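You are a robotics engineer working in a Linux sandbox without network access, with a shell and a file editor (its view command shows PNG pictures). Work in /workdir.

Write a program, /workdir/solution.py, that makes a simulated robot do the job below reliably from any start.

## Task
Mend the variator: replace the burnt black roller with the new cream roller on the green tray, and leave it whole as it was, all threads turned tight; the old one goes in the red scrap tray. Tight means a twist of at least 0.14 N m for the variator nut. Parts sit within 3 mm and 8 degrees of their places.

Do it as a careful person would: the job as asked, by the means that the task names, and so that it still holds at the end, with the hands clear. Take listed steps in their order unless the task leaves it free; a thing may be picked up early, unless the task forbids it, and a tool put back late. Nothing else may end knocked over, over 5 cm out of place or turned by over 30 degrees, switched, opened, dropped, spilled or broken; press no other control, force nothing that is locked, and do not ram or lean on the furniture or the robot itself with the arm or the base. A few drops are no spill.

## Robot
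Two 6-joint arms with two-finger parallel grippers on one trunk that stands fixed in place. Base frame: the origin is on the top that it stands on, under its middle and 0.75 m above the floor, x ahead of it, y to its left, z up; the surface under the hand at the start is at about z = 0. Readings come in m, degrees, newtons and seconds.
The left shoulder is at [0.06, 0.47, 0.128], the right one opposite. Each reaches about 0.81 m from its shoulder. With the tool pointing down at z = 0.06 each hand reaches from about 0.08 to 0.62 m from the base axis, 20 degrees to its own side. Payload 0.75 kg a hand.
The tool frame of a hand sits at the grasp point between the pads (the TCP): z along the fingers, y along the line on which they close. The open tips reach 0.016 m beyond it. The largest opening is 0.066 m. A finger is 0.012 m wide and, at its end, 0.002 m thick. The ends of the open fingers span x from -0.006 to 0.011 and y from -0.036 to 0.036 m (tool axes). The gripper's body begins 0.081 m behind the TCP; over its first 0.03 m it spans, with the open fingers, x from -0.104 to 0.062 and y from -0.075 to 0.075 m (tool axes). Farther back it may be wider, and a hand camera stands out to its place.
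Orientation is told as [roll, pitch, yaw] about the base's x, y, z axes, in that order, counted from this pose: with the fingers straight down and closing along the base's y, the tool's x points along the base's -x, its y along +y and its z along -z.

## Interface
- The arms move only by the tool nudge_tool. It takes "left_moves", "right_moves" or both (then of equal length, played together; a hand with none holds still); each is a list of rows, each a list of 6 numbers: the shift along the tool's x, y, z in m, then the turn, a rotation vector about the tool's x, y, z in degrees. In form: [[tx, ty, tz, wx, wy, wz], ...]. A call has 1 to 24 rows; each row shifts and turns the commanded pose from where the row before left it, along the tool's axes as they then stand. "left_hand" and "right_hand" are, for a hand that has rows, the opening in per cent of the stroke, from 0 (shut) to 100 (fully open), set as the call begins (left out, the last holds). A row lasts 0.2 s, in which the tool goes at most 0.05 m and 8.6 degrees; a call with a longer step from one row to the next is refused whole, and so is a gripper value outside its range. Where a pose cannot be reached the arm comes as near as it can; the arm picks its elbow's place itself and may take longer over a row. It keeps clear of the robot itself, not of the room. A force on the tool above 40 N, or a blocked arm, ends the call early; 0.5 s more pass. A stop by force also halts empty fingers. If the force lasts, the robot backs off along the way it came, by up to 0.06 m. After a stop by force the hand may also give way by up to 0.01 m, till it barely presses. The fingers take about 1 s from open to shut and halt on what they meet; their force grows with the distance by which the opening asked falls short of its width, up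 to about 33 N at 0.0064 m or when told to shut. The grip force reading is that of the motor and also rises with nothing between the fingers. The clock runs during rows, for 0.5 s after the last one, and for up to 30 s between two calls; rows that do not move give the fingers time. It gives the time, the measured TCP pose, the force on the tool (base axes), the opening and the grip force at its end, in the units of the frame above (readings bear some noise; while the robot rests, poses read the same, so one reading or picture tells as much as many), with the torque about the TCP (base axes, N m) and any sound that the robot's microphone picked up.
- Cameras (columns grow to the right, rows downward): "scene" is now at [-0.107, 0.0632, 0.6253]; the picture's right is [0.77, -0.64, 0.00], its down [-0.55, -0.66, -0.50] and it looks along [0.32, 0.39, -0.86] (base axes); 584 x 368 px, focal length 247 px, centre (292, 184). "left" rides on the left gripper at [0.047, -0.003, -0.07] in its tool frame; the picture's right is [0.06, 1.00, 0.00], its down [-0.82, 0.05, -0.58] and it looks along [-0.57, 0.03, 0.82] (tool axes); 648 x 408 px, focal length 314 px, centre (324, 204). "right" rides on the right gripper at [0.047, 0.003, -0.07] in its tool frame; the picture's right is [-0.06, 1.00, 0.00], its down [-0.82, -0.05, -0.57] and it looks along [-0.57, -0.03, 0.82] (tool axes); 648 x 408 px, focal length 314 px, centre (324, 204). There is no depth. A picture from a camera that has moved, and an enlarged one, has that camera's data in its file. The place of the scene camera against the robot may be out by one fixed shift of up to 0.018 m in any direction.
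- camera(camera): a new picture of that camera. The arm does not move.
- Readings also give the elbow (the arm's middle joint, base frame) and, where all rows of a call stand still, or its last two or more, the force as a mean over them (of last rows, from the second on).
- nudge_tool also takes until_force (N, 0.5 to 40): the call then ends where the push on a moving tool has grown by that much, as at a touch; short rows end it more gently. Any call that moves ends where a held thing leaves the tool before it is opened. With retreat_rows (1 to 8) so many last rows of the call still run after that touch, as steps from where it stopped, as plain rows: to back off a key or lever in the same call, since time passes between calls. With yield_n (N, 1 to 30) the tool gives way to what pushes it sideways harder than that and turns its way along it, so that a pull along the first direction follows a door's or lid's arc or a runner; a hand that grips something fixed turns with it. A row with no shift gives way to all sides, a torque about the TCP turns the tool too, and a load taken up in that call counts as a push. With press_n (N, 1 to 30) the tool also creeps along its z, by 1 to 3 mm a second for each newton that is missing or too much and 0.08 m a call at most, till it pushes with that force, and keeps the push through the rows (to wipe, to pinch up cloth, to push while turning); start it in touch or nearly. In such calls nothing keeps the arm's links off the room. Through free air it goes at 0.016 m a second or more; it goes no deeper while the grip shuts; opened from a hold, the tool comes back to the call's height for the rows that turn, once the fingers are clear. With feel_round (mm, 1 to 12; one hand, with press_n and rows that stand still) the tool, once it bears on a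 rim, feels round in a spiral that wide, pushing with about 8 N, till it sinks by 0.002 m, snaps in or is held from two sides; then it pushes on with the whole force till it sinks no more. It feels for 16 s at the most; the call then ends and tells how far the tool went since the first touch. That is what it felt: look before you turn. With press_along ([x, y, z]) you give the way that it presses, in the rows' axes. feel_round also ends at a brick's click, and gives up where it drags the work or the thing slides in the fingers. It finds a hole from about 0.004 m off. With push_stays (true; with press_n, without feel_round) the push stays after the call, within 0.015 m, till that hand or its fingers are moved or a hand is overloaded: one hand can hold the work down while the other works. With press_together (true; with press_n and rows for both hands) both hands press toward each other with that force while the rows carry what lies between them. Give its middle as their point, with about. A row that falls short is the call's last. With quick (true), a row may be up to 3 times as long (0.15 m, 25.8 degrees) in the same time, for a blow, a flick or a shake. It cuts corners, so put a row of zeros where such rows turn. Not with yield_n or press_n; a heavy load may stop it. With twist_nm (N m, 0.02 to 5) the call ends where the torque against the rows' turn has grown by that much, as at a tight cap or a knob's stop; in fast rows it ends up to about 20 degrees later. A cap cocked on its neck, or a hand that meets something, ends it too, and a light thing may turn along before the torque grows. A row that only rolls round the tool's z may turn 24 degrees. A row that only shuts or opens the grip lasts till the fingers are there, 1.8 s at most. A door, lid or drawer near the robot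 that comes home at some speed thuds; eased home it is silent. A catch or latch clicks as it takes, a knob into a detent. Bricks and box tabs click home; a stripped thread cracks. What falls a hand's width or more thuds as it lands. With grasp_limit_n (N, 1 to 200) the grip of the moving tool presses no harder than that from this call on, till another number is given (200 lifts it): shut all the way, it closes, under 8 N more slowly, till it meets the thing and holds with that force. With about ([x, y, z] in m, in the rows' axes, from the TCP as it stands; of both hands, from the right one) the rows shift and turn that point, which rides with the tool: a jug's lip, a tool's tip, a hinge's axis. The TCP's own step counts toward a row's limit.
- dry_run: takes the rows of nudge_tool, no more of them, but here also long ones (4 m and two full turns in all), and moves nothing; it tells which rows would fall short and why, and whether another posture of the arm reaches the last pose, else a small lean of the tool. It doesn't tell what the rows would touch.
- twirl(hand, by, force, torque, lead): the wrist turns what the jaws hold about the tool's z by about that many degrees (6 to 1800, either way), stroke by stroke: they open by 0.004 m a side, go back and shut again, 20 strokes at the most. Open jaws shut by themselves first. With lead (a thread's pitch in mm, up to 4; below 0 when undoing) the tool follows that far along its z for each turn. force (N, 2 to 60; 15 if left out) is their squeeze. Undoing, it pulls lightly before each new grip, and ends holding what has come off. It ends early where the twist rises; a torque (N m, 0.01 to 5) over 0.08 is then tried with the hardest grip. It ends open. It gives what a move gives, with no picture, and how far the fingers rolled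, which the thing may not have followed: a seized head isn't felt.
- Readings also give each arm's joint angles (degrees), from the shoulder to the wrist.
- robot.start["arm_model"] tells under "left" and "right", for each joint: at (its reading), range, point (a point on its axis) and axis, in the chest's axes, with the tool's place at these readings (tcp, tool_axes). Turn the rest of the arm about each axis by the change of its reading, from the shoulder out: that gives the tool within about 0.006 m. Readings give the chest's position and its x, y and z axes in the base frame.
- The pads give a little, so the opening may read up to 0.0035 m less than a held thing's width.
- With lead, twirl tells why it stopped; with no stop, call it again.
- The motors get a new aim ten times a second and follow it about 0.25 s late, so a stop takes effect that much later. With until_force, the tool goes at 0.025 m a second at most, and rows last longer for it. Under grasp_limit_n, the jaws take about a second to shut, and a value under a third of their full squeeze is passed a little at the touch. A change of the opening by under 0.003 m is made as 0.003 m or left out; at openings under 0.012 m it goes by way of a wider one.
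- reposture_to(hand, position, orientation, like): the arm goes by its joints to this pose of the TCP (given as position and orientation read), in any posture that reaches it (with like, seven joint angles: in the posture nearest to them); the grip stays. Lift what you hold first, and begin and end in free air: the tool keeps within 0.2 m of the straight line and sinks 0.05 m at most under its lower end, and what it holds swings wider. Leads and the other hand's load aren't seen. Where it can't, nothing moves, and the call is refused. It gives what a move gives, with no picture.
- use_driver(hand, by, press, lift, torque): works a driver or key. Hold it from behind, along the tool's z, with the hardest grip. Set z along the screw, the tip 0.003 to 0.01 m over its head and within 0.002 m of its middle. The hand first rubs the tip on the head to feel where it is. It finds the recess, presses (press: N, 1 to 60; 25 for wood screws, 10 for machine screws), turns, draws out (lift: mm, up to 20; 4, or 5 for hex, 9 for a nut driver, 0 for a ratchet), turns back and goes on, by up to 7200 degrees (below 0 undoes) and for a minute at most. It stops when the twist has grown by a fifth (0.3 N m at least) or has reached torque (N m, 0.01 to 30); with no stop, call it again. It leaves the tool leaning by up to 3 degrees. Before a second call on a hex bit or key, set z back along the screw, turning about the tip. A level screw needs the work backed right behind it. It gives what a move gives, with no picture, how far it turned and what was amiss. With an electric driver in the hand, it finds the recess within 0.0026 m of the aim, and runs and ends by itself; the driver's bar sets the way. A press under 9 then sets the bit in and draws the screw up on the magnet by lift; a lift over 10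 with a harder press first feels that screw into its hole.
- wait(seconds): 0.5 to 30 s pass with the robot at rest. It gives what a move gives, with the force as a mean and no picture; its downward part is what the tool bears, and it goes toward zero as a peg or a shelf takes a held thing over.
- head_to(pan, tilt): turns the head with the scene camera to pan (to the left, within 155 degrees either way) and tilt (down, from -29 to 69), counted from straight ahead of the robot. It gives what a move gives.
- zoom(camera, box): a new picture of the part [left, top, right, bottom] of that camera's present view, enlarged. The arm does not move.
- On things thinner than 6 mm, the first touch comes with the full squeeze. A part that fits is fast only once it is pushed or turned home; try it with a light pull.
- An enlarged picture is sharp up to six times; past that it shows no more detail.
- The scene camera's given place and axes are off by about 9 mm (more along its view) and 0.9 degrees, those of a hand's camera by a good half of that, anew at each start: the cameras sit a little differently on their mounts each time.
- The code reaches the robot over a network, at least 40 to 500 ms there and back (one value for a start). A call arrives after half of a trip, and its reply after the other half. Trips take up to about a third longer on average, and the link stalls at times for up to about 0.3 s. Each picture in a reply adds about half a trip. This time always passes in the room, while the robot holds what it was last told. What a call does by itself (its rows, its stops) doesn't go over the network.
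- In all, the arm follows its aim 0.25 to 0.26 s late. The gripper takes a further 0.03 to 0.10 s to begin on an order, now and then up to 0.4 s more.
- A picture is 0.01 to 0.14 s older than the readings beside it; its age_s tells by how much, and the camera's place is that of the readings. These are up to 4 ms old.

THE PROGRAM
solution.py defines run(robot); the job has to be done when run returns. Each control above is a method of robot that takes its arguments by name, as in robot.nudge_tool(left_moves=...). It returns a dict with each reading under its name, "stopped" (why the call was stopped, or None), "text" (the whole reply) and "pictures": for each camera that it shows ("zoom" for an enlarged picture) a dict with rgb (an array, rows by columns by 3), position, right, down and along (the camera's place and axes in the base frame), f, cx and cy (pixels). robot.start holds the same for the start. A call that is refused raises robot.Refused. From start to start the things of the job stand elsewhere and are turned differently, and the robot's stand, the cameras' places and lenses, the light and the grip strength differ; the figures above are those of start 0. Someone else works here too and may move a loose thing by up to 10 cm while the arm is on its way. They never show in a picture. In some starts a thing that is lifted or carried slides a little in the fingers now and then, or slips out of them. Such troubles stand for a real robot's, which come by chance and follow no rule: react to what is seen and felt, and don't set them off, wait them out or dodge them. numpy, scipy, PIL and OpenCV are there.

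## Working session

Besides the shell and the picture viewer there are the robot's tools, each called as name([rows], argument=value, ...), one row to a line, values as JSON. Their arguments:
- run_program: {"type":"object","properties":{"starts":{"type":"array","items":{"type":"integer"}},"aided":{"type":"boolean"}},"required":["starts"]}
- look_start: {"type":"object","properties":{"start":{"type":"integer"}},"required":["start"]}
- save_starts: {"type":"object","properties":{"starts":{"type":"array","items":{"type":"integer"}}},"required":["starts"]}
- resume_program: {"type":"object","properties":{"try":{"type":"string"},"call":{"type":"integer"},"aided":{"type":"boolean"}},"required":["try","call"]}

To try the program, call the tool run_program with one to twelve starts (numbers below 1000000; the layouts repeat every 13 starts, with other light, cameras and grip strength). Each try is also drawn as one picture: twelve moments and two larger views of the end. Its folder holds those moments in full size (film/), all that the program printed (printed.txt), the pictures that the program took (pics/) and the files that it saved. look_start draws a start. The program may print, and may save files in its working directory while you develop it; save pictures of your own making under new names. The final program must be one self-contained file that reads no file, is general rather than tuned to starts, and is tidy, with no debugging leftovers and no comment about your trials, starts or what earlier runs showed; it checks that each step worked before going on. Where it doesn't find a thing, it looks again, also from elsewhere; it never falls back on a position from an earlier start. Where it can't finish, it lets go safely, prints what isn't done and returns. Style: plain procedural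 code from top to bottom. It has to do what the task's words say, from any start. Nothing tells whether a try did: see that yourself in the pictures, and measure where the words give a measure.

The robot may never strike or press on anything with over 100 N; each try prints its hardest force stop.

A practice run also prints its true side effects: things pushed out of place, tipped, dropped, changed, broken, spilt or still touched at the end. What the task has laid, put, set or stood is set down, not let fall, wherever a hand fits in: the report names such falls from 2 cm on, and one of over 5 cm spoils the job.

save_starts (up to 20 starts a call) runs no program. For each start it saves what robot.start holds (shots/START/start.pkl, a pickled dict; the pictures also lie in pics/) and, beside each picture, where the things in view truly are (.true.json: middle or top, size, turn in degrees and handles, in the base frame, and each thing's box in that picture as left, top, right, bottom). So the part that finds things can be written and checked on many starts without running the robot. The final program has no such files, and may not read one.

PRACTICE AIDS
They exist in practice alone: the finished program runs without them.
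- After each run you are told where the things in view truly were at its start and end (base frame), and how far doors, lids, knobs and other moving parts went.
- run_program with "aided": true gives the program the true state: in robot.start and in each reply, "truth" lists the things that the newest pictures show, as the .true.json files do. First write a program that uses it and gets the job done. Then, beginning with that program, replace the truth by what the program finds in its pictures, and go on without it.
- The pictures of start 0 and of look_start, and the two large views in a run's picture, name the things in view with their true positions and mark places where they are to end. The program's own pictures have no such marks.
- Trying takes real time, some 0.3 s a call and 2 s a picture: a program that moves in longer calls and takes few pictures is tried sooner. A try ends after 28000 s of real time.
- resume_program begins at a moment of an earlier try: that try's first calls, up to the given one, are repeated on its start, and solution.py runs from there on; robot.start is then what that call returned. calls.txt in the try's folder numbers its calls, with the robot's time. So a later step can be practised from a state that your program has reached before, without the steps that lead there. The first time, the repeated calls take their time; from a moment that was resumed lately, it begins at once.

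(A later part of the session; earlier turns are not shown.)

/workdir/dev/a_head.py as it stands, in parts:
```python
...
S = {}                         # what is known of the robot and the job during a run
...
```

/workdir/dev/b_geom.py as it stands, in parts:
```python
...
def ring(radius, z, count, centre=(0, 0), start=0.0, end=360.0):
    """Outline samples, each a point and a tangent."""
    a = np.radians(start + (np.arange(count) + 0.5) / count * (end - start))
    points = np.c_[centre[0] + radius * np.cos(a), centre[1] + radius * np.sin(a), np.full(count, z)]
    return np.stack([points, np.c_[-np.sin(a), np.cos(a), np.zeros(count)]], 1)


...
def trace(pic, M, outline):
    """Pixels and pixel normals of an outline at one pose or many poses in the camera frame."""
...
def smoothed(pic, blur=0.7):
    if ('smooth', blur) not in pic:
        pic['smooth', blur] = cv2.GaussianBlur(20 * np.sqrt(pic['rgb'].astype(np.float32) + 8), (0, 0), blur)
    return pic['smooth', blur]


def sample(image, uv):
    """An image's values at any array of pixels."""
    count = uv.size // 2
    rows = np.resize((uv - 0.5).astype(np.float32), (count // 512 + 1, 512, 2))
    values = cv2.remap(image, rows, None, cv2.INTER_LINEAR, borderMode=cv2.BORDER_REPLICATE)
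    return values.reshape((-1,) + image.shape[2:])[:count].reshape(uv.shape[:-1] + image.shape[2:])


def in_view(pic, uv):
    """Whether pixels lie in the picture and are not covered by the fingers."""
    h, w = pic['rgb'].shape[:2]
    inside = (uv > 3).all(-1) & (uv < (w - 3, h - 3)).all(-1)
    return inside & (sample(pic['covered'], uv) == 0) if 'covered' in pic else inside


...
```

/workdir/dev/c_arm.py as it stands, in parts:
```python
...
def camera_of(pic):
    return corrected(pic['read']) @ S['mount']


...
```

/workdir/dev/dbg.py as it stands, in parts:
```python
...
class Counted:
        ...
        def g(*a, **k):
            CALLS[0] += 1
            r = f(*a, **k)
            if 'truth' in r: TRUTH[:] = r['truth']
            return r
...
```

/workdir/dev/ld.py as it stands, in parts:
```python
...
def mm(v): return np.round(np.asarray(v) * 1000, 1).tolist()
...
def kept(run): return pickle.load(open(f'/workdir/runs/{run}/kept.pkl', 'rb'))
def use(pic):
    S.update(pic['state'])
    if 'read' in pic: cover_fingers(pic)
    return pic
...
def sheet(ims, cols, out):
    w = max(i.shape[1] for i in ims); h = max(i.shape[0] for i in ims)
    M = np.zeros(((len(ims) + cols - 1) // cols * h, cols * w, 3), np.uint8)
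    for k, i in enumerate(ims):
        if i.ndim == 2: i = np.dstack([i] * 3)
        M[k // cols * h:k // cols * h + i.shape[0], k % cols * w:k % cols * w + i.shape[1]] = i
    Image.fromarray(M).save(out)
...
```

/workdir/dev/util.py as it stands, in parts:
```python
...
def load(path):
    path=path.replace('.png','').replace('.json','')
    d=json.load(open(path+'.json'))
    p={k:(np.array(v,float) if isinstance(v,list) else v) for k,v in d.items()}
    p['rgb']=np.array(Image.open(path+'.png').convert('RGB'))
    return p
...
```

```bash
cd /workdir; sed -n 1,330p dev/f_job.py
```

```text
# ---------------------------------------------------------------- looking

def on_axis(z):
    return apply(S['variator'], z * UP)


def skin_colours(pic, M, shape):
    return sample(pic['rgb'], pixels(pic, apply(inverse(camera_of(pic)) @ M, shape['skin']))).astype(float)


def shade(pic, M, shape=SHAPES['roller']):
    return np.median(skin_colours(pic, M, shape).sum(1))


def has_colour(name, pic, M):
    """Tells the brass collar from other rings, and the two rollers from each other."""
    if name == 'collar':
        red, green, blue = skin_colours(pic, M, shape_of(name)).T
        return np.median((green - blue) / (red + 20)) > 0.2
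    return kind(name) != 'roller' or (shade(pic, M, shape_of(name)) > S['half shade']) == (name == 'new roller')


def sight(name, guess, reach, **spread):
    """A part's pose in the base frame from a new picture, and how well it matches (0 to 1)."""
    pic = picture_of(name, guess, reach)
    M, quality = fit(pic, name, guess, reach, **spread)
    M = camera_of(pic) @ M
    return upright(name, M), quality * has_colour(name, pic, M)


def see(name, guess, reach, **spread):
    M, quality = sight(name, guess, reach, **spread)
    if quality < 0.5:
        lose(name, guess)
        raise Trouble(f'the {name} is not where it was')
    return M


def see_variator(reach=0.004, rise=0.002, lean=1.0, swing=6, least=0.55):
    """Measures anew where the variator stands and how the hand leans; returns the picture."""
    name = 'open' if 'plate' in S['off'] else 'closed'
    for spread in ((reach, rise, swing, lean), (max(reach, 0.015), max(rise, 0.004), 30, max(lean, 2.0))):
        pic = picture_of(name, S['variator'], spread[0])
        M, quality = fit(pic, name, S['variator'], *spread)
        if quality > least:
            level_by(pic, M)
            seen = camera_of(pic) @ M
            S['variator'] = standing(*apply(seen, 0.06 * UP)[:2], 0, yaw_of(seen))
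            return pic
    raise Trouble('the variator is not where it was')


def over_variator(yaw, opening, height=0.125):
    travel(on_axis(CLEAR), yaw, opening)
    move(on_axis(height))
    return see_variator(0.008)


def scene_picture():
    pic = dict(S['robot'].camera(camera='scene')['pictures']['scene'])
    keep(pic)  #D
    return pic


def survey():
    """Finds the variator and the trays roughly with the scene camera, turning the head if need be."""
    pan, tilt = S['head']
    for turn_head in (None, (pan - 15, tilt), (pan + 15, tilt - 8), (pan, tilt)):
        if turn_head:
            note(S['robot'].head_to(pan=turn_head[0], tilt=turn_head[1]))
        pic = scene_picture()
        camera = given_camera(pic)
        found = {colour: find_tray(pic, camera, colour, BENCH_MIDDLE, BENCH_REACH) for colour in ('green', 'red')}
        found['variator'] = find_stand(pic, camera, yaw_of(S['variator']))
        if all(M is not None for M in found.values()):
            S.update({name: pose(t=S['scene offset']) @ M for name, M in found.items()})
            return
    raise Trouble('the variator or a tray is not in sight')


def calibrate():
    """Measures the hand camera's place on the gripper, with the fingers at two openings."""
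    for _ in range(3):
        pics = [photo()]
        move(yaw=S['yaw'] + 24, opening=0.04, rest=2)
        pics.append(photo())
        mount, quality = fit_mount(pics)
        move(opening=STROKE, rest=3)
        say('MOUNT', mm(mount[:3, 3] - NOMINAL_MOUNT[:3, 3]), quality)  #D
        if quality > 0.6:
            S['mount'], S['calibrated'] = mount, True
            return
    raise Trouble('the fingers are not made out in the picture')


def get_bearings():
    """Finds the variator with both cameras, and the trays. A held part is put down on the way."""
    travel(*S['home'])
    survey()
    if S['held']:
        park()
    rough = on_axis(0)
    yaw = bearing(rough) - 90
    travel(rough - 0.056 * turn_z(yaw)[:, 0] + 0.19 * UP, yaw, STROKE)
    if not S['calibrated']:
        calibrate()
    see_variator(0.05, 0.008, 3.0, 30, 0.4)
    travel(on_axis(CLEAR))
    see_variator(0.012, 0.004, 2.0, 10)
    S['scene offset'] = S['scene offset'] + on_axis(0) - rough
    for colour in ('green', 'red'):
        S[colour] = pose(t=on_axis(0) - rough) @ S[colour]


def see_tray(colour):
    """Measures where a tray is, from above it."""
    (carry if S['held'] else travel)(S[colour][:3, 3] + CLEAR * UP, roomy_yaw(S[colour][:3, 3]))
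    pic = photo()
    tray = find_tray(pic, camera_of(pic), colour, S[colour][:3, 3], 0.04)
    if tray is None:
        raise Trouble(f'the {colour} tray is not where it was')
    S[colour] = tray
    return tray


def resting_places(name, centre):
    """Rows of x, y, z and yaw at which a part may lie near a place: on the bench, the variator or round its shaft."""
    shape, axis = shape_of(name), on_axis(0)[:2]
    count = np.clip(round(math.radians(shape['period']) * shape['radius'] / 0.0035), 1, 20)
    yaws = np.arange(count) * shape['period'] / count
    spots = grid(centre[0] + span(0.13, 0.002), centre[1] + span(0.13, 0.002), [0])
    spots[np.linalg.norm(spots[:, :2] - axis, axis=1) < 0.058, 2] = 0.033 if 'plate' in S['off'] else 0.052
    others = [M[:2, 3] for other, M in S['loose'].items() if other != 'plate']
    if kind(name) == 'roller':
        others += [pocket(k)[:2, 3] for k in range(6) if k != S['pocket']]
    for other in others:
        spots = spots[np.linalg.norm(spots[:, :2] - other, axis=1) > 0.012]
    spots = spots[np.linalg.norm(spots[:, :2] - axis, axis=1) > 0.009 + shape['radius']]
    if name in SEAT and 'tilt' not in shape:
        spots = np.r_[spots, grid(*axis[:, None] + span(0.002, 0.001), np.arange(SEAT[name], SHAFT_TOP, 0.002))]
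    return np.c_[np.repeat(spots, count, 0), np.tile(yaws, len(spots))]


def likeliest_places(name, pic):
    """The few poses at which a part's outline best matches a picture."""
    shape, view, rows = shape_of(name), inverse(camera_of(pic)), resting_places(name, here())
    rows = rows[in_view(pic, pixels(pic, apply(view, rows[:, :3] + shape['middle'] * UP)))]
    outline = shape['outline'](np.array([0.0, 0.001, 0.2]))
    score = support(pic, view @ changes(rows), outline[::len(outline) // 30], 1.2)
    for _ in range(3):
        best = rows[score.argmax()]
        say('  CANDIDATE', S['lies'][name], mm(best[:3]), '%.0f' % best[3], '%.2f' % score.max())  #D
        yield standing(*best)
        score[np.linalg.norm(rows[:, :2] - best[:2], axis=1) < 0.012] = 0


def search_below(name):
    """Looks under and around the hand for a part, whichever way it lies; its pose or None."""
    pic, found = photo(), []
    for way in SHAPES:
        if way.startswith(kind(name)):
            S['lies'][name] = way
            for guess in likeliest_places(name, pic):
                found.append((*sight(name, guess, 0.005, rise=0.008, lean=3.0, swing=15), way))
    M, quality, S['lies'][name] = max(found, key=lambda match: match[1])
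    say('FOUND', name, S['lies'][name], mm(M[:3, 3]), 'yaw %.0f q %.2f' % (yaw_of(M), quality)); parts()  #D
    return M if quality > 0.55 else None


def search(name):
    """Finds a lost part: from above the place where it was last known, then from all over the bench."""
    last = S['lost'][name][:2, 3]
    places = grid([0.05, 0.15, 0.25, 0.35], [0.13, 0.25, 0.37, 0.49])
    places = places[np.linalg.norm(places - SHOULDER, axis=1) > 0.17]
    places = [last, last, *places[np.argsort(np.linalg.norm(places - last, axis=1))]]
    for k, place in enumerate(places):
        travel((*place, 0.18), bearing(place) + (-90, 90)[k % 2], STROKE)
        M = search_below(name)
        if M is not None:
            S['turned'][name] = S['turned'].get(name, 0) + yaw_of(M) - yaw_of(S['lost'].pop(name))
            S['loose'][name] = M
            return
    raise Trouble(f'the {name} is nowhere to be seen')


# ---------------------------------------------------------------- handling parts

def grip_place(name, foot, yaw, pitch=0):
    """Where the TCP has to be to grip a part."""
    shape = shape_of(name)
    return foot + shape['tips'] * UP - attitude(yaw, pitch) @ (shape['ahead'], 0, TIP)


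def grip(name, p):
    """Comes down to p and shuts the fingers on a part."""
    if not descend(p) and here()[2] > p[2] + 0.0025:
        raise Trouble(f'the fingers met something above the {name}')
    if abs(shut() - shape_of(name)['width']) > 0.003:
        raise Trouble(f'the fingers did not close on the {name}')


def hold(name, M):
    S['held'], S['in hand'] = name, inverse(pose(attitude(hand_yaw(), S['pitch']), here())) @ M
    S['off'].add(name)
    S['loose'].pop(name, None)


def take(name, M, yaw, look_again, pitch=0):
    """Goes to a part at M, measures it once more from close by, and grips it."""
    above = grip_place(name, M[:3, 3], yaw, pitch) + 0.018 * UP
    move(above, yaw, pitch, step=0.015, opening=shape_of(name)['width'] + 0.012)
    M = look_again(M)
    grip(name, grip_place(name, M[:3, 3], yaw, pitch))
    hold(name, M)
    parts()  #D


def held_pose():
    return hand() @ S['in hand']


def look_in_hand():
    """Measures how the held part sits between the fingers."""
    name = S['held']
    for reach, swing, lean in ((0.003, 4.5, 3.0), (0.008, 12, 8.0)):
        pic = picture_of(name, held_pose(), reach + 0.002)
        M, quality = fit(pic, name, upright(name, held_pose()), reach, reach + 0.001, swing, lean)
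        say('IN HAND', name, mm(S['in hand'][:3, 3]), '->', mm((S['mount'] @ M)[:3, 3]), 'lean %.1f' % lean_of(S['mount'] @ M))  #D
        parts()  #D
        if quality > 0.5:
            S['in hand'] = S['mount'] @ M
            return
    raise Trouble(f'the {name} is not made out between the fingers')


def holding_at(foot):
    """Where the TCP has to be for the held part's foot to be at a place."""
    return foot - attitude(S['yaw'], S['pitch']) @ S['in hand'][:3, 3]


def lift(height):
    """Draws the held part straight up until its foot is at that height."""
    if not go_up(height - held_pose()[2, 3]):
        raise Trouble(f"the {S['held']} is stuck")
    if S['pitch']:
        move(pitch=0)
    else:
        look_in_hand()


def insert(aim, height, mouth, seat, yaw):
    """Fits the held part into a place until its foot is down at the seat's height.

    It is measured with its foot at height; aim() then gives the place, which it first meets at the mouth's height."""
    name, place = S['held'], aim(False)
    for _ in range(4):
        move(holding_at(place + height * UP), yaw, step=0.01)
        look_in_hand()
        if lean_of(S['in hand']) > 5:
            raise Trouble(f'the {name} is tilted in the fingers')
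        place = aim(True)
        if descend(holding_at(place + (mouth + 0.002) * UP)) and not touch_down(0.006, 0.001):
            if descend(here() - (held_pose()[2, 3] - seat - 0.002) * UP, steer=False):
                touch_down(0.008)
        say('FOOT', name, mm(held_pose()[:3, 3] - place - seat * UP)); parts()  #D
        for _ in range(2):
            if seat + 0.002 < held_pose()[2, 3] < mouth + 0.004:
                feel_in()
                say('FELT', mm(held_pose()[:3, 3] - place - seat * UP)); parts()  #D
        if abs(held_pose()[2, 3] - seat) < 0.0025:
            return
        if not go_up(height + 0.008 - held_pose()[2, 3]):
            break
    raise Trouble(f'the {name} does not go down to its seat')


def set_down(spot):
    """Stands the held part on a level place and backs off."""
    name = S['held']
    carry(spot, roomy_yaw(spot))
    move(holding_at(spot + 0.025 * UP))
    if descend(holding_at(spot + 0.003 * UP)) and not touch_down(0.02):
        raise Trouble(f'nothing was felt under the {name}')
    if held_pose()[2, 3] > spot[2] + 0.012:
        S['taken'].append(spot[:2])
        raise Trouble(f'something is in the way of the {name}')
    M = S['loose'][name] = standing(*held_pose()[:2, 3], spot[2], yaw_of(held_pose()))
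    release()
    move(S['goal'] + 0.04 * UP, step=0.015)
    S['loose'][name] = see(name, M, 0.01, rise=0.004)
    parts()  #D


def free_spot(name, near):
    """A bare place on the bench."""
    size = 0.056 if name == 'plate' else 0.02
    spots = grid(np.arange(0.02 + size, BACK - 0.11, 0.01), np.arange(0.12 + size, 0.53 - size, 0.01))
    things = [(SHOULDER, 0.195 - size), (S['variator'][:2, 3], 0.08 if name == 'plate' else 0.105)]
    things += [(S[tray][:2, 3], 0.075) for tray in ('green', 'red')] + [(p, 0.06) for p in S['taken']]
    things += [(M[:2, 3], 0.08 if other == 'plate' else 0.045) for other, M in S['loose'].items()]
    room = np.min([np.linalg.norm(spots - centre, axis=1) - radius - size for centre, radius in things], 0)
    cost = np.linalg.norm(spots - near, axis=1) + 20 * np.maximum(-room, 0)
    return np.array([*spots[cost.argmin()], 0.0])


def park():
    """Puts the held part down beside the variator."""
    if 'tilt' in shape_of(S['held']):
        tip_over()
    else:
        set_down(free_spot(S['held'], on_axis(0)[:2]))


def roomiest_yaw(p):
    """The yaw at p that turns the gripper's bulky side away from all tall things."""
    yaws = bearing(p) + np.array([-135, -90, -45, 0, 45, 90, 135])
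    corners = np.array([p + grid([0.06, 0.14], [-0.075, 0.075], [0]) @ turn_z(yaw).T for yaw in yaws])[..., :2]
    things = [(SHOULDER, 0.08), (on_axis(0)[:2], 0.06), (np.zeros(2), 0.03)]
    room = [np.linalg.norm(corners - centre, axis=2) - radius for centre, radius in things] + [BACK - corners[..., 0]]
    return yaws[np.min(room, (0, 2)).argmax()]


def grip_yaw(name, M):
    """The hand's yaw for gripping a loose part; beside the variator, the camera is on the outer side."""
    shape, p, inward = shape_of(name), M[:3, 3], on_axis(0)[:2] - M[:2, 3]
    yaw = roomy_yaw(p)
    if 0.015 < np.linalg.norm(inward) < 0.1:
        yaw = wrist_yaw(p, math.degrees(math.atan2(inward[1], inward[0])), 180, yaw)
    if shape['period'] > 60:
```

```bash
cd /workdir; sed -n 331,620p dev/f_job.py; cat dev/h_run.py dev/i_final.py
```

```text
        return np.clip(wrist_yaw(p, yaw_of(M), shape['period'], yaw), bearing(p) - 165, bearing(p) + 165)
    if 'tilt' in shape:
        return roomiest_yaw(p)
    return wrist_yaw(p, yaw_of(M) + 90, 60, yaw) if name == 'nut' else yaw


def pick_up(name, pitch=0):
    M = S['loose'][name]
    over = np.linalg.norm(M[:2, 3] - on_axis(0)[:2]) < 0.06
    height = 0.125 if over else 0.075 + max(shape_of(name)['tips'] - 0.0125, 0)
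    travel((*M[:2, 3], height), grip_yaw(name, M), shape_of(name)['width'] + 0.012)
    M = see(name, M, 0.01, rise=0.006)
    take(name, M, grip_yaw(name, M), lambda M: see(name, M, 0.003, rise=0.003, swing=5), pitch)
    lift(SHAFT_TOP + 0.008 if over else M[2, 3] + 0.02)


def tip_over():
    """Puts a part that had fallen over down with the hand leaning, so that it comes to lie another way."""
    name, shape = S['held'], shape_of(S['held'])
    spot = free_spot(name, FRONT)
    carry(spot, 0)
    move(pitch=max(-shape['tilt'], TIPPING))
    if descend(spot + 0.04 * UP) and not touch_down(0.035):
        raise Trouble(f'nothing was felt under the {name}')
    parts()  #D
    lose(name, held_pose())
    release()
    go_up(0.04)
    move(pitch=0)
    search(name)


def fetch(name):
    """Picks up a loose part. One that has fallen over is set right first."""
    for _ in range(4):
        if 'tilt' not in shape_of(name):
            return pick_up(name)
        pick_up(name, max(shape_of(name)['tilt'] + TIPPING, 0))
        tip_over()
    raise Trouble(f'the {name} does not stay the right way up')


# ---------------------------------------------------------------- the nut

def see_nut(pic, foot, spread):
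    """The height and yaw of the nut on the shaft; its foot is within spread of a height."""
    V, outline = inverse(camera_of(pic)) @ S['variator'], nut_top()
    rows = grid(span(0.0008, 0.0004), span(0.0008, 0.0004), foot + span(spread, 0.0005), span(30, 3))
    M, quality = refine([(pic, outline)], best_pose(pic, V, outline[::2], rows, 2.0),
                        [0.002, 0.002, 0.003, 0.1, 0.1, 3], (4, 3, 2, 2), 0.013 * UP)
    # The line of sight to the nut's top meets the shaft's axis at the true height.
    (farther, top), aside = np.linalg.lstsq(np.c_[apply(M, 0.013 * UP), -V[:3, 2]], V[:3, 3], rcond=None)[:2]
    say('NUT', mm((inverse(V) @ M)[:3, 3]), mm(top - 0.013), 'size %.3f' % (farther * np.median(S['nut sizes'])), 'aside', mm(aside ** 0.5), 'yaw %.1f' % yaw_of(camera_of(pic) @ M), 'q %.2f' % quality); parts('nut', 'pulley')  #D
    if quality < 0.5 or aside > 0.0015 ** 2 or abs(farther - 1) > 0.04:
        raise Trouble('the nut is not seen on the shaft')
    S['nut sizes'].append(farther * np.median(S['nut sizes']))
    return top - 0.013, yaw_of(camera_of(pic) @ M)


def grip_nut(foot, end, spread):
    """Grips the nut on the shaft with the wrist near one end of its travel; returns the nut's height."""
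    start = bearing(on_axis(0)) + end
    if abs(S['yaw'] - start) > 35:
        roll(S['yaw'] + 60 * round((start - S['yaw']) / 60))
    foot, yaw = see_nut(see_variator(), foot, spread)
    yaw = wrist_yaw(on_axis(0), yaw + 90, 60, start)
    p = grip_place('nut', on_axis(foot), yaw)
    move((*S['goal'][:2], min(S['goal'][2], p[2] + 0.01)), yaw)
    grip('nut', p)
    return foot


def turn_nut(by, spin=22.0, **options):
    """Turns the gripped nut, counterclockwise if positive, and follows it down; returns how far it went."""
    yaw, lower = S['yaw'], S['goal'] + PITCH * min(by, 0) / 360 * UP
    if spin > 8:
        if by < 0:
            move(lower)
        roll(yaw + by, spin, **options)
    else:
        move(lower, yaw + by, spin=spin, **options)
    return S['yaw'] - yaw


def stroke_room(sign):
    return sign * 168 - (S['yaw'] - bearing(here()))


def let_go_of_nut():
    S['held'] = None
    move(opening=0.036, rest=2)
    move(S['goal'] + 0.022 * UP)


def unscrew_nut():
    """Ends with the nut in the hand, above the shaft."""
    over_variator(bearing(on_axis(0)) - 135, 0.036)
    foot, spread = 0.079, 0.008
    for stroke in range(16):
        foot, spread = grip_nut(foot, -135, spread), 0.002
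        turned = turn_nut(48, 4.0) if foot < SEAT['nut'] + 0.001 else 0
        turned += turn_nut(stroke_room(1))
        foot = min(foot + PITCH * turned / 360, NUT_FREE + 0.0012)
        say('TURNED', turned, mm(foot))  #D
        if foot > NUT_FREE or stroke > 8:
            start = here()[2]
            hold('nut', standing(*on_axis(foot), S['yaw'] + 90))
            if go_up(0.012, 10) and here()[2] > start + 0.006:
                lift(SHAFT_TOP + 0.012)
                return
            S['off'].remove('nut')
        let_go_of_nut()
    raise Trouble('the nut does not come off')


def shaft(measure):
    if measure:
        see_variator()
    return on_axis(0)


def start_nut():
    """Sets the held nut on the shaft and gives it the first turn."""
    carry(on_axis(0), bearing(on_axis(0)) + 160)
    insert(shaft, SHAFT_TOP + 0.014, SHAFT_TOP, NUT_FREE, S['yaw'])
    S['held'] = None
    S['off'].remove('nut')
    turn_nut(stroke_room(-1), 8.0, twist_nm=0.15)
    let_go_of_nut()


def twist():
    return S['reply']['left_wrist_torque'][2]


def tighten_nut():
    foot, spread = 0.079, 0.008
    for _ in range(16):
        foot, spread = grip_nut(foot, 135, spread), 0.002
        if foot > SEAT['nut'] + 0.002:
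            foot += PITCH / 360 * turn_nut(stroke_room(-1), twist_nm=0.12)
        else:
            turn_nut(stroke_room(-1), 6.0, twist_nm=0.08)
            while stroke_room(-1) < -6 and twist() < TIGHT:
                turn_nut(-6, 3.0)
        tight = twist() >= TIGHT
        let_go_of_nut()
        if tight:
            if abs(see_nut(see_variator(), foot, 0.003)[0] - SEAT['nut']) > 0.002:
                raise Trouble('the nut binds before it is down')
            return
    raise Trouble('the nut does not get tight')


def put_on_nut():
    if 'nut' in S['off']:
        fetch('nut')
        start_nut()
    else:
        over_variator(bearing(on_axis(0)) + 135, 0.036)
    tighten_nut()


# ---------------------------------------------------------------- collar and plate

def seat_of(name):
    return S['variator'] @ pose(t=SEAT[name] * UP)


def see_seat(name):
    see_variator()
    return seat_of(name)


def take_off(name):
    if name in S['off']:
        return
    if name == 'nut':
        unscrew_nut()
    else:
        over_variator(bearing(on_axis(0)), SHAPES[name]['width'] + 0.012)
        take(name, seat_of(name), S['yaw'], lambda _: see_seat(name))
        lift(SHAFT_TOP + 0.008)
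    park()


def put_on(name):
    """The plate hides the variator while it is carried, so that is measured before."""
    if name not in S['off']:
        return
    if name == 'plate':
        over_variator(bearing(on_axis(0)), 0.04)
    fetch(name)
    yaw = bearing(on_axis(0))
    if name == 'plate':
        former = yaw_of(S['variator']) + 60 * round(S['turned'].get(name, 0) / 60)
        yaw = wrist_yaw(on_axis(0), former - yaw_of(pose(POINT_DOWN) @ S['in hand']))
    carry(on_axis(0), yaw)
    insert(lambda measure: shaft(measure and name == 'collar'), SHAFT_TOP + 0.012, SHOULDER_TOP, SEAT[name], yaw)
    release()
    S['loose'][name] = standing(*on_axis(SEAT[name]), yaw_of(held_pose()))
    go_up(0.125 - here()[2])
    S['loose'][name] = see(name, S['loose'][name], 0.004, rise=0.004, swing=15)
    miss = inverse(seat_of(name)) @ S['loose'][name]
    say('SEATED', name, mm(miss[:3, 3]), yaw_of(miss))  #D
    if np.linalg.norm(miss[:3, 3]) > 0.004 or name == 'plate' and abs(wrap(yaw_of(miss), 60)) > 5:
        fetch(name)
        raise Trouble(f'the {name} did not sit right')
    S['off'].remove(name)
    del S['loose'][name]
    parts()  #D


# ---------------------------------------------------------------- the rollers

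def pocket(k):
    return S['variator'] @ pose(turn_z(60 * k)) @ pose(t=(POCKET_RING, 0, POCKET_FLOOR))


def pocket_yaw():
    """The hand's yaw at the pocket: the camera on the outer side, unless the wrist cannot turn so far."""
    M = pocket(S['pocket'])
    yaw = wrist_yaw(M[:3, 3], yaw_of(M) + 180)
    return yaw if abs(yaw - bearing(M[:3, 3])) < 168 else wrist_yaw(M[:3, 3], yaw_of(M))


def see_pocket(measure=True):
    if measure:
        see_variator()
    return pocket(S['pocket'])


def roller_shades():
    over_variator(bearing(on_axis(0)), STROKE, CLEAR)
    pic = photo()
    say('SHADES', [int(shade(pic, pocket(k))) for k in range(6)])  #D
    return np.array([shade(pic, pocket(k)) for k in range(6)])


def take_old_roller():
    shades = roller_shades()
    if shades.min() > 0.7 * np.sort(shades)[1]:
        raise Trouble('no roller looks burnt')
    S['pocket'], S['half shade'] = int(shades.argmin()), 0.41 * np.median(shades)
    travel((*pocket(S['pocket'])[:2, 3], CLEAR), pocket_yaw(), 0.027)
    take('old roller', see_pocket(), pocket_yaw(), lambda _: see_pocket())
    lift(0.06)


def in_red_tray(M):
    return np.abs(apply(inverse(S['red']), M[:3, 3])[:2]).max() < 0.034


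def scrap_old_roller():
    """Also serves as the check that the roller lies in the tray."""
    if 'old roller' not in S['off']:
        take_old_roller()
    else:
        see_tray('red')
        S['loose']['old roller'] = see('old roller', S['loose']['old roller'], 0.012, rise=0.004)
        if in_red_tray(S['loose']['old roller']):
            return
        pick_up('old roller')
    set_down(see_tray('red')[:3, 3] - (0.004, 0, 0))


def fit_new_roller():
    if 'new roller' not in S['loose']:
        tray = see_tray('green')
        S['loose']['new roller'] = see('new roller', tray, 0.02, rise=0.004, swing=90)
    fetch('new roller')
    carry(pocket(S['pocket'])[:3, 3], pocket_yaw())
    see_variator(0.008)
    insert(lambda measure: see_pocket(measure)[:3, 3] * (1, 1, 0), 0.056, 0.04, POCKET_FLOOR, pocket_yaw())
    release(0.008)
    S['loose']['new roller'] = pocket(S['pocket'])
    go_up(0.03)
    M = S['loose']['new roller'] = see('new roller', see_pocket(), 0.004, rise=0.004, swing=6)
    say('SEATED roller', mm(M[:3, 3] - pocket(S['pocket'])[:3, 3]))  #D
    if np.linalg.norm(M[:3, 3] - pocket(S['pocket'])[:3, 3]) > 0.006:
        raise Trouble('the new roller does not lie in its pocket')
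    del S['loose']['new roller']
    parts()  #D

# ---------------------------------------------------------------- the job

def begin(robot):
    S.clear()
    S.update(robot=robot, error=np.eye(3), rise=0.0, mount=NOMINAL_MOUNT, calibrated=False, variator=pose(),
             sinking=False, held=None, off=set(), loose={}, lost={}, lies={}, turned={}, taken=[])
    S['nut sizes'], S['scene offset'], S['head'] = [0.987], np.zeros(3), robot.start['head pan, tilt']
    pic = note(robot.start)['pictures']['left']
    S['lens'] = dict(f=pic['f'], cx=pic['cx'], cy=pic['cy'], size=pic['rgb'].shape[1::-1])
    S.update(aim=S['read'], goal=here(), yaw=hand_yaw(), pitch=0.0, home=(here(), hand_yaw()))


def back_off():
    travel(*S['home'])


def draw_back():
    if not S['held'] and S['width'] < 0.05:
        release(0.008)
    if here()[2] < CLEAR:
        go_up(CLEAR - here()[2])
    if S['pitch']:
        move(pitch=0)


def recover():
    """After a trouble: empties the hand, finds what is lost or has moved, and clears strays off the variator."""
    draw_back()
    if not S['lost']:
        get_bearings()
    for name in list(S['lost']):
        search(name)
    for name, M in list(S['loose'].items()):
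        near = np.linalg.norm(M[:2, 3] - on_axis(0)[:2]) < 0.06 + shape_of(name)['radius']
        if name in SEAT and (near or 'tilt' in shape_of(name)):
            fetch(name)
            park()


def attempt(what, step):
    for tried in range(5):
        try:
            if tried:
                recover()
            command_afresh()
            step()
            return True
        except (Trouble, S['robot'].Refused) as trouble:
            print(f'Could not {what} yet: {trouble}')
            say('TROUBLE', what, trouble); parts(); scene_picture(); photo(); mark(f'{what}!{tried}')  #D
    return False


def give_up():
    """Leaves nothing in the hand, and the hand clear."""
    for step in (draw_back, lambda: S['held'] and park(), draw_back, back_off):
        try:
            step()
        except (Trouble, S['robot'].Refused) as trouble:
            print(f'While stopping: {trouble}')


STEPS = [
    ('find the variator', get_bearings),
    ('take off the nut', lambda: take_off('nut')),
    ('take off the collar', lambda: take_off('collar')),
    ('take off the ramp plate', lambda: take_off('plate')),
    ('put the burnt roller in the scrap tray', scrap_old_roller),
    ('fit the new roller', fit_new_roller),
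    ('put on the ramp plate', lambda: put_on('plate')),
    ('put on the collar', lambda: put_on('collar')),
    ('screw on the nut', put_on_nut),
    ('check the scrap tray', scrap_old_roller),
    ('back off', back_off),
]

def run(robot):
    begin(robot)
    for k, (what, step) in enumerate(STEPS):
        if not attempt(what, step):
            give_up()
            print('Not done: ' + '; '.join(what for what, _ in STEPS[k:]))
            return
    print('The variator is mended and the burnt roller lies in the scrap tray.')
```

```bash
cd /workdir; cat dev/dbg.py dev/z_dev.py dev/ld.py dev/x10.py dev/mk.sh dev/mk.py dev/final.sh dev/sub.py dev/tro.py dev/stand.py dev/L; ls runs | tail -20
```

```text
# ---- development helpers
import pickle, time, base64, zlib, copy, traceback
LOGF = open('log.txt', 'w')
KEPT = []
MARKS = {}
CALLS = [0]
class Counted:
    def __init__(self, robot):
        self._r = robot
        self.start, self.Refused = robot.start, robot.Refused
    def __getattr__(self, name):
        f = getattr(self._r, name)
        def g(*a, **k):
            CALLS[0] += 1
            r = f(*a, **k)
            if 'truth' in r: TRUTH[:] = r['truth']
            return r
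        return g
TRUTH = []
def say(*a):
    print(*a, file=LOGF, flush=True)
def mm(v):
    return np.round(np.asarray(v) * 1000, 1).tolist()
def extra(r):
    return [l[:400] for l in r['text'].split('\n') if not l.startswith(('left_', 'right_', 'chest', 'head', 'clock', 'left joints'))]
MOVES = []
def log(r):
    MOVES.append(dict(clock=r['clock'], aim=S['aim'], read=S['read'], q=r['left_joint angles'], F=r['left_wrist_force'], T=r['left_wrist_torque'], stopped=r['stopped']))
    say('  #%d t=%.1f' % (CALLS[0], r['clock']), 'at', mm(here()), 'slack', mm(S['goal'] - here()), 'yaw %.1f/%.1f' % (S['yaw'], wrap(yaw_of(hand() @ pose(POINT_DOWN)) - S['yaw'])), 'lean %.1f' % lean_of(hand()), 'F', r['left_wrist_force'], 'Tz', r['left_wrist_torque'][2], 'w', r['left_gripper_width'], r['left_grip_force'], *extra(r))
def keep(pic):
    pic['index'] = len(KEPT)
    KEPT.append(dict({k: v for k, v in pic.items() if k != 'covered'}, state={k: S[k] for k in ('error', 'rise', 'mount')}, clock=S['reply']['clock'], truth=list(TRUTH), call=CALLS[0]))
    say('  PIC', pic['index'], '#%d' % CALLS[0])
def plain(v):
        return {k: plain(x) for k, x in v.items() if not isinstance(k, tuple) and k not in ('robot', 'pictures', 'truth')}
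    return v
def mark(name):
    MARKS[name] = (CALLS[0], copy.deepcopy(plain(S)))
    say('MARK', name, CALLS[0])
def dump():
    pickle.dump(MOVES, open('moves.pkl', 'wb'))
    pickle.dump(KEPT, open('kept.pkl', 'wb'))
    pickle.dump(MARKS, open('marks.pkl', 'wb'))
def restore(robot):
    if not RESUME:
        return None
    name, CALLS[0], state = pickle.loads(zlib.decompress(base64.b64decode(RESUME)))
    S.clear(); S.update(dict(lies={}, turned={}, pitch=0.0), **state, robot=robot)
    TRUTH[:] = robot.start.get('truth', [])
    if 'left_position' in robot.start:
        note(robot.start)
    return name
def truth(name):
    for t in TRUTH:
        if t['name'] == name:
            return t
def parts(*keys):
    keys = keys or ('variator', 'roller', 'ramp', 'collar')
    say('   TRUTH', *['%s %s %s %s;' % (t['name'].replace('variator ', '').split(' on ')[0], mm(t['centre']), t['yaw'], t['tilt']) for t in TRUTH if any(k in t['name'] for k in keys)])
FITS = []
def fitted(pic, name, M, q, guess):
    W = camera_of(pic) @ M
    FITS.append(dict(pic=pic['index'], name=name, M=M, q=q, guess=guess))
    say('  FIT', name, mm(W[:3, 3]), 'off', mm(W[:3, 3] - guess[:3, 3]), 'yaw %.1f lean %.1f q %.2f' % (yaw_of(W), lean_of(W), q))
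def run(robot):
    robot = Counted(robot)
    try:
        name = restore(robot)
        if not name:
            begin(robot)
        else:
            command_afresh()
            if '!' in name:
                name = name.split('!')[0]
                S['first'] = True
        names = [n for n, _ in STEPS]
        for what, step in STEPS[names.index(name) if name else 0:]:
            mark(what)
            if not attempt(what, lambda: (S.pop('first', 0) and (recover(), command_afresh()), step())):
                print('GAVE UP'); say('GAVE UP'); give_up(); break
        else:
            print('DONE')
    except Exception:
        say(traceback.format_exc()); print('FAILED', traceback.format_exc()[-300:])
    finally:
        dump(); pickle.dump(FITS, open('fits.pkl', 'wb'))
"""loads the final-program parts into this namespace for offline use"""
import pickle, json, sys, time
for _f in ('a_head', 'b_geom', 'c_arm', 'd_shapes', 'e_find'):
    try: exec(open(f'/workdir/dev/{_f}.py').read())
    except FileNotFoundError: pass
from PIL import Image
def log(r): pass
def say(*a): pass
def keep(p): pass
def fitted(*a): pass
def mm(v): return np.round(np.asarray(v) * 1000, 1).tolist()
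def start(n): return pickle.load(open(f'/workdir/shots/{n}/start.pkl', 'rb'))
def true(n, cam='scene'): return {t['name']: t for t in json.load(open(f'/workdir/shots/{n}/pics/000_{cam}.true.json'))['things']}
def kept(run): return pickle.load(open(f'/workdir/runs/{run}/kept.pkl', 'rb'))
def use(pic):
    S.update(pic['state'])
    if 'read' in pic: cover_fingers(pic)
    return pic
def tr(pic, name): return [t for t in pic['truth'] if t['name'] == name]
def sheet(ims, cols, out):
    w = max(i.shape[1] for i in ims); h = max(i.shape[0] for i in ims)
    M = np.zeros(((len(ims) + cols - 1) // cols * h, cols * w, 3), np.uint8)
    for k, i in enumerate(ims):
        if i.ndim == 2: i = np.dstack([i] * 3)
        M[k // cols * h:k // cols * h + i.shape[0], k % cols * w:k % cols * w + i.shape[1]] = i
    Image.fromarray(M).save(out)
def draw(pic, uvs, scale=1, text=None):
    im = cv2.resize(np.ascontiguousarray(pic['rgb']), None, fx=scale, fy=scale, interpolation=cv2.INTER_AREA if scale < 1 else cv2.INTER_CUBIC)
    for uv, col in zip(uvs, [(0, 255, 0), (255, 255, 0), (255, 0, 255), (0, 255, 255)] * 9):
        for u, v in uv:
            if abs(u) < 5000 and abs(v) < 5000: cv2.circle(im, (int(round(u * scale * 16 - 8)), int(round(v * scale * 16 - 8))), 12, col, -1, cv2.LINE_AA, 4)
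    if text: cv2.putText(im, text, (2, 12), 0, 0.45, (255, 255, 0), 1, cv2.LINE_AA)
    return im
def overlay(pic, items, scale=1, text=None): return draw(pic, [trace(pic, M, o)[0] for M, o in items], scale, text)
# drops held parts on purpose (development only)
import random, hashlib
DROP = dict(rng=None, since=None, done=set(), at=None)
CHANCE = dict({'nut': 0.5, 'collar': 0.5, 'plate': 0.5, 'old roller': 0.5, 'new roller': 0.5})
_play = play
def play(poses, **options):
    if DROP['rng'] is None:
        DROP['rng'] = random.Random(int(S['variator'][0, 3] * 1e9) + SALT)
    rng, name = DROP['rng'], S['held']
    key = (name, list(MARKS)[-1])
    if name and key not in DROP['done'] and 'left_hand' not in options:
        if DROP['since'] != key:
            DROP['since'] = key
            DROP['at'] = S['reply']['clock'] + (rng.uniform(1.0, 11) if rng.random() < CHANCE[name] else 1e9)
        rows = (DROP['at'] - S['reply']['clock']) / 0.2
        if rows < len(poses) + 3:
            DROP['done'].add(key)
            k = int(np.clip(rows - 2, 0, len(poses) - 1))
            if k and not _play(poses[:k], **options):
                return False
            say('DROP', name, mm(held_pose()[:3, 3]), 'axis', mm(on_axis(0)))
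            ok = _play(poses[k:], left_hand=100 * (S['width'] + 0.006) / STROKE, **options)
            _play([S['aim']] * 4, left_hand=0)
            parts()
            return ok
    return _play(poses, **options)
SALT = 0
#!/bin/bash
cd /workdir; python dev/mk.py a_head b_geom c_arm d_shapes e_find f_job h_run dbg z_dev "$@" && python -c "import ast;ast.parse(open('solution.py').read())"
"""mk.py files... [-r run mark]: builds solution.py"""
import sys, pickle, zlib, base64
a = sys.argv[1:]; res = None
if '-r' in a:
    i = a.index('-r'); run, name = a[i + 1:i + 3]; a = a[:i]
    n, st = pickle.load(open(f'/workdir/runs/{run}/marks.pkl', 'rb'))[name]
    res = base64.b64encode(zlib.compress(pickle.dumps((name, n, st)))).decode()
    print('resume', run, 'call', n, 'size', len(res))
src = ''.join(open(f'/workdir/dev/{f}.py').read() + '\n' for f in a)
open('/workdir/solution.py', 'w').write(src + f'\nRESUME = {res!r}\n')
#!/bin/bash
# builds the clean program
cd /workdir/dev; cat a_head.py b_geom.py c_arm.py d_shapes.py e_find.py f_job.py h_run.py i_final.py | grep -v '#D$' > /tmp/clean.py
python - <<'PY'
import re, ast
s=open('/tmp/clean.py').read()
s=re.sub(r'\n*\n(# -{20,}[^\n]*\n)', r'\n\n\n\1', s)
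s=re.sub(r'\n+\n(def run)', r'\n\n\n\1', s)
s=re.sub(r'\n{4,}', '\n\n\n', s).replace('Rotation\n\n\n# ---','Rotation\n\n# ---').rstrip('\n')+'\n'
ast.parse(s); open('/workdir/solution.py','w').write(s)
print(s.count('\n'),'lines; longest',max(map(len,s.split('\n'))))
PY
import os
def _p(f): return f if os.path.exists(f) else f'/workdir/dev/{f}.py'
def sub(f, *pairs):
    f=_p(f); s=open(f).read()
    for a,b in zip(pairs[::2],pairs[1::2]):
        assert s.count(a) == 1, (f, s.count(a), a)
        s=s.replace(a,b)
    open(f,'w').write(s)
def cut(f, start, end, new):
    f=_p(f); s=open(f).read(); a=s.index(start); b=s.index(end, a) if end else len(s)
    open(f,'w').write(s[:a]+new+s[b:])
import sys,re,glob
for d in sorted(sum((glob.glob(f'/workdir/runs/{a}*') for a in sys.argv[1:]),[])):
    try: L=open(d+'/log.txt').read().split('\n')
    except FileNotFoundError: continue
    prev=None; print('==',d.split('/')[-1], 'GAVE UP' if 'GAVE UP' in L else 'CRASH' if any('Traceback' in l for l in L) else '')
    last=''
    for a,b in zip(L,L[1:]):
        if a.startswith('  #'): last=a
        if a.startswith('DROP'): print('  ',a)
        if a.startswith('TROUBLE'):
            k='ramp plate' if 'plate' in a else 'nut' if 'nut' in a else 'burnt black roller' if 'old' in a or 'burnt' in a else 'collar' if 'collar' in a else 'cream roller'
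            o=(a[8:], re.findall(k+r' (\[[^;]*);',b)[-1:])
            if o!=prev: print('  ',*o, 'hand', re.findall(r'at (\[[^]]*\])',last))
            prev=o
import re,sys
for run in sys.argv[1:]:
    last=None; out=[]; call=0; mark=''
    for l in open(f'/workdir/runs/{run}/log.txt'):
        if l.startswith('MARK'): mark=' '.join(l.split()[1:-1]).replace(' the','')
        m=re.match(r'\s+#(\d+)',l)
        if m: call=m[1]
        m=re.search(r'TRUTH pulley \[(.*?), (.*?), .*?\] (\S+)',l)
        if m:
            p=[float(v) for v in m.groups()]
            if last and p!=last: out.append('%s#%s(%d,%d,%d°)'%(mark+':' if mark else '',call,*[a-b for a,b in zip(p,last)])); mark=''
            last=p
    print(run,' '.join(out))
#!/bin/bash
# L run width [from-pattern] [to-pattern]
f=/workdir/runs/$1/log.txt
if [ -n "$3" ]; then sed -n "/$3/,/${4:-ZZZZ}/p" $f; else cat $f; fi | sed 's/(left hand): the force on the tool changed by as much as was asked; the commanded pose now lies on the row.s line, as far along as the tool got/UF/; s/; the commanded pose now lies on the row.s line, as far along as the tool got//; s/ lean / l/; s/ yaw / y/; s/slack/sl/; s/, /,/g; s/^  *//' | cut -c1-${2:-200}
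028_start14
028_start15
028_start16
028_start17
028_start18
028_start19
028_start20
029_start21
029_start22
029_start23
029_start24
029_start25
029_start26
029_start27
029_start28
029_start29
029_start30
029_start31
029_start32
030_start31
```

```bash
cd /workdir; dev/L 030_start31 220 | head -70
```

```text
AFRESH
MARK take off the nut 105
AFRESH
#107 t=199.8 at [100.7,272.0,128.7] sl [0.6,-0.9,2.5] y-78.7/-0.0 l0.6 F [0.6,-2.6,1.9] Tz 0.0 w 0.0079 0.0
#108 t=201.4 at [99.7,275.5,133.8] sl [1.6,-4.4,7.2] y-78.7/0.0 l1.2 F [0.1,-0.8,-2.4] Tz 0.01 w 0.0079 0.0
#109 t=203.1 at [99.9,275.0,135.1] sl [1.4,-3.9,5.9] y-138.3/0.2 l1.2 F [-0.1,0.9,-2.3] Tz 0.02 w 0.0079 0.1
#110 t=204.9 at [100.8,273.8,172.9] sl [0.5,-2.7,7.1] y-168.3/-0.2 l1.3 F [-0.7,1.7,-1.9] Tz -0.01 w 0.066 0.1
PIC 0 #111
CANDIDATE nut [76.8,251.8,0.0] 24 0.54
PIC 1 #112
FIT nut [78.0,253.5,4.7] off [1.2,1.7,4.7] y37.0 l1.3 q 0.21
CANDIDATE nut [118.8,371.8,0.0] 24 0.27
PIC 2 #113
FIT nut [120.2,372.3,1.2] off [1.4,0.5,1.2] y16.7 l0.7 q 0.16
CANDIDATE nut [94.8,319.8,0.0] 48 0.26
PIC 3 #114
FIT nut [95.1,318.9,2.5] off [0.3,-0.9,2.5] y30.8 l0.8 q 0.19
CANDIDATE nut upside down [76.8,251.8,0.0] 0 0.76
PIC 4 #115
FIT nut [75.4,252.1,-4.1] off [-1.4,0.3,-4.1] y-0.0 l2.2 q 0.68
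CANDIDATE nut upside down [94.8,319.8,0.0] 0 0.25
PIC 5 #116
FIT nut [94.8,321.3,-3.5] off [0.0,1.5,-3.5] y0.0 l0.4 q 0.13
CANDIDATE nut upside down [116.8,367.8,0.0] 0 0.22
PIC 6 #117
FIT nut [120.6,368.1,3.3] off [3.8,0.3,3.3] y0.0 l0.1 q 0.06
CANDIDATE nut on its side [78.8,353.8,0.0] 270 0.41
PIC 7 #118
FIT nut [75.4,357.2,-6.1] off [-3.4,3.4,-6.1] y-89.4 l4.5 q 0.17
CANDIDATE nut on its side [46.8,353.8,0.0] 270 0.40
PIC 8 #119
FIT nut [46.9,355.0,0.2] off [0.1,1.2,0.2] y-89.5 l4.7 q 0.18
CANDIDATE nut on its side [74.8,251.8,0.0] 198 0.39
PIC 9 #120
FIT nut [75.9,252.2,-1.5] off [1.1,0.4,-1.5] y-161.1 l2.8 q 0.28
FOUND nut nut upside down [75.1,251.8,-4.1] y-0 q 0.68
TRUTH pulley [224.0,309.0,45.0] -53.0 0; cream roller [223.0,99.0,14.0] -163.0 90; ramp plate [224.0,309.0,57.0] -53.0 0; nut [83.0,255.0,7.0] -95.0 180;
#121 t=216.7 at [75.3,252.4,134.6] sl [-0.2,-0.6,0.4] y-176.0/0.2 l0.1 F [0.3,-1.7,1.1] Tz 0.0 w 0.0379 0.1
#122 t=218.1 at [76.1,252.9,74.4] sl [-1.0,-1.1,0.6] y-176.0/0.1 l0.4 F [-0.5,-0.7,2.8] Tz -0.02 w 0.0379 0.1
PIC 10 #123
FIT nut [75.8,253.0,-3.6] off [0.8,1.2,0.5] y-0.0 l0.1 q 0.54
#124 t=221.2 at [71.6,251.3,30.7] sl [-1.0,-4.3,2.6] y-130.8/-0.5 l30.5 F [0.4,2.5,-0.7] Tz -0.04 w 0.0379 0.1
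PIC 11 #125
FIT nut [75.4,256.2,-5.6] off [-0.4,3.2,-2.1] y-0.0 l0.3 q 0.48
TROUBLE take off the nut the nut is not where it was
TRUTH pulley [224.0,309.0,45.0] -53.0 0; cream roller [223.0,99.0,14.0] -163.0 90; ramp plate [224.0,309.0,57.0] -53.0 0; nut [83.0,255.0,7.0] -95.0 180;
PIC 12 #126
PIC 13 #127
MARK take off the nut!0 127
#128 t=225.2 at [71.4,250.8,30.6] sl [-0.8,-3.8,2.7] y-130.8/-0.4 l30.6 F [0.5,2.1,-0.1] Tz -0.01 w 0.0461 0.1
#129 t=230.6 at [72.0,250.8,133.0] sl [-1.4,-3.8,8.0] y-130.8/-0.9 l31.4 F [-0.8,-1.0,-3.1] Tz -0.04 w 0.0461 0.2
#130 t=232.4 at [72.1,246.2,138.5] sl [-1.5,0.8,2.5] y-130.8/-0.1 l1.1 F [-0.5,-1.9,1.8] Tz -0.01 w 0.0461 0.0
#131 t=234.5 at [76.5,255.9,172.2] sl [-0.7,-2.9,7.8] y-175.8/0.1 l1.4 F [0.2,0.2,-2.4] Tz 0.01 w 0.066 0.0
PIC 14 #132
CANDIDATE nut [76.5,251.9,0.0] 0 0.47
PIC 15 #133
FIT nut [73.6,252.6,0.8] off [-2.9,0.7,0.8] y-17.0 l0.6 q 0.28
CANDIDATE nut [92.5,319.9,0.0] 36 0.25
PIC 16 #134
FIT nut [93.7,317.1,7.7] off [1.2,-2.8,7.7] y30.8 l0.5 q 0.17
CANDIDATE nut [102.5,357.9,0.0] 12 0.23
PIC 17 #135
FIT nut [107.8,360.0,3.4] off [5.3,2.1,3.4] y15.7 l0.3 q 0.20
CANDIDATE nut upside down [76.5,253.9,0.0] 0 0.70
PIC 18 #136
FIT nut [74.3,253.5,-6.6] off [-2.2,-0.4,-6.6] y0.0 l1.8 q 0.64
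CANDIDATE nut upside down [92.5,317.9,0.0] 0 0.25
PIC 19 #137
FIT nut [92.6,317.7,1.1] off [0.1,-0.2,1.1] y0.0 l0.1 q 0.12
CANDIDATE nut upside down [-51.5,207.9,0.0] 0 0.21
```

```bash
cd /workdir; cat > /tmp/a.py <<'E'
exec(open('/workdir/dev/ld.py').read())
S['lies']={'nut':'nut upside down'}; S['nut sizes']=[0.987]
K=kept('030_start31'); F=pickle.load(open('/workdir/runs/030_start31/fits.pkl','rb'))
ims=[]
for f in F:
    if f['pic'] in (4,10,11,18):
        pic=use(K[f['pic']])
        M=f['M']
        print(f['pic'], f['q'], pic['rgb'].shape, pic['f'])
        ims.append(pic['rgb'])
        # radial profile of edge strength, in the plane z=0.013
        rs=np.arange(0.004,0.016,0.0001)
        prof=[]
        for r in rs:
            uv,n=trace(pic,M,ring(r,0.013,90))
            v=in_view(pic,uv)
            prof.append(sample(smoothed(pic),uv)[v].mean(0))
        prof=np.array(prof); g=np.linalg.norm(prof[2:]-prof[:-2],axis=1)
        pk=[(round(rs[i+1]*1000,1),int(g[i])) for i in range(1,len(g)-1) if g[i]>g[i-1] and g[i]>=g[i+1] and g[i]>6]
        print(pk, mm((camera_of(pic)@M)[:3,3]))
sheet(ims,2,'/tmp/s.png')
E
python /tmp/a.py
```

```text
4 0.6818181818181818 (408, 648, 3) 1257.7
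[(np.float64(6.8), 44), (np.float64(13.5), 42)] [75.4, 252.1, -4.1]
10 0.5415198152715509 (408, 648, 3) 1155.7
[(np.float64(6.1), 16), (np.float64(6.8), 60), (np.float64(13.5), 34), (np.float64(14.1), 7)] [75.8, 253.0, -3.6]
11 0.4760091955011541 (408, 648, 3) 1227.4
[(np.float64(5.4), 15), (np.float64(6.2), 30), (np.float64(6.6), 26), (np.float64(6.8), 26), (np.float64(13.0), 11), (np.float64(13.5), 48)] [75.4, 256.2, -5.6]
18 0.6363636363636364 (408, 648, 3) 1257.7
[(np.float64(6.8), 43), (np.float64(13.5), 35)] [74.3, 253.5, -6.6]
```

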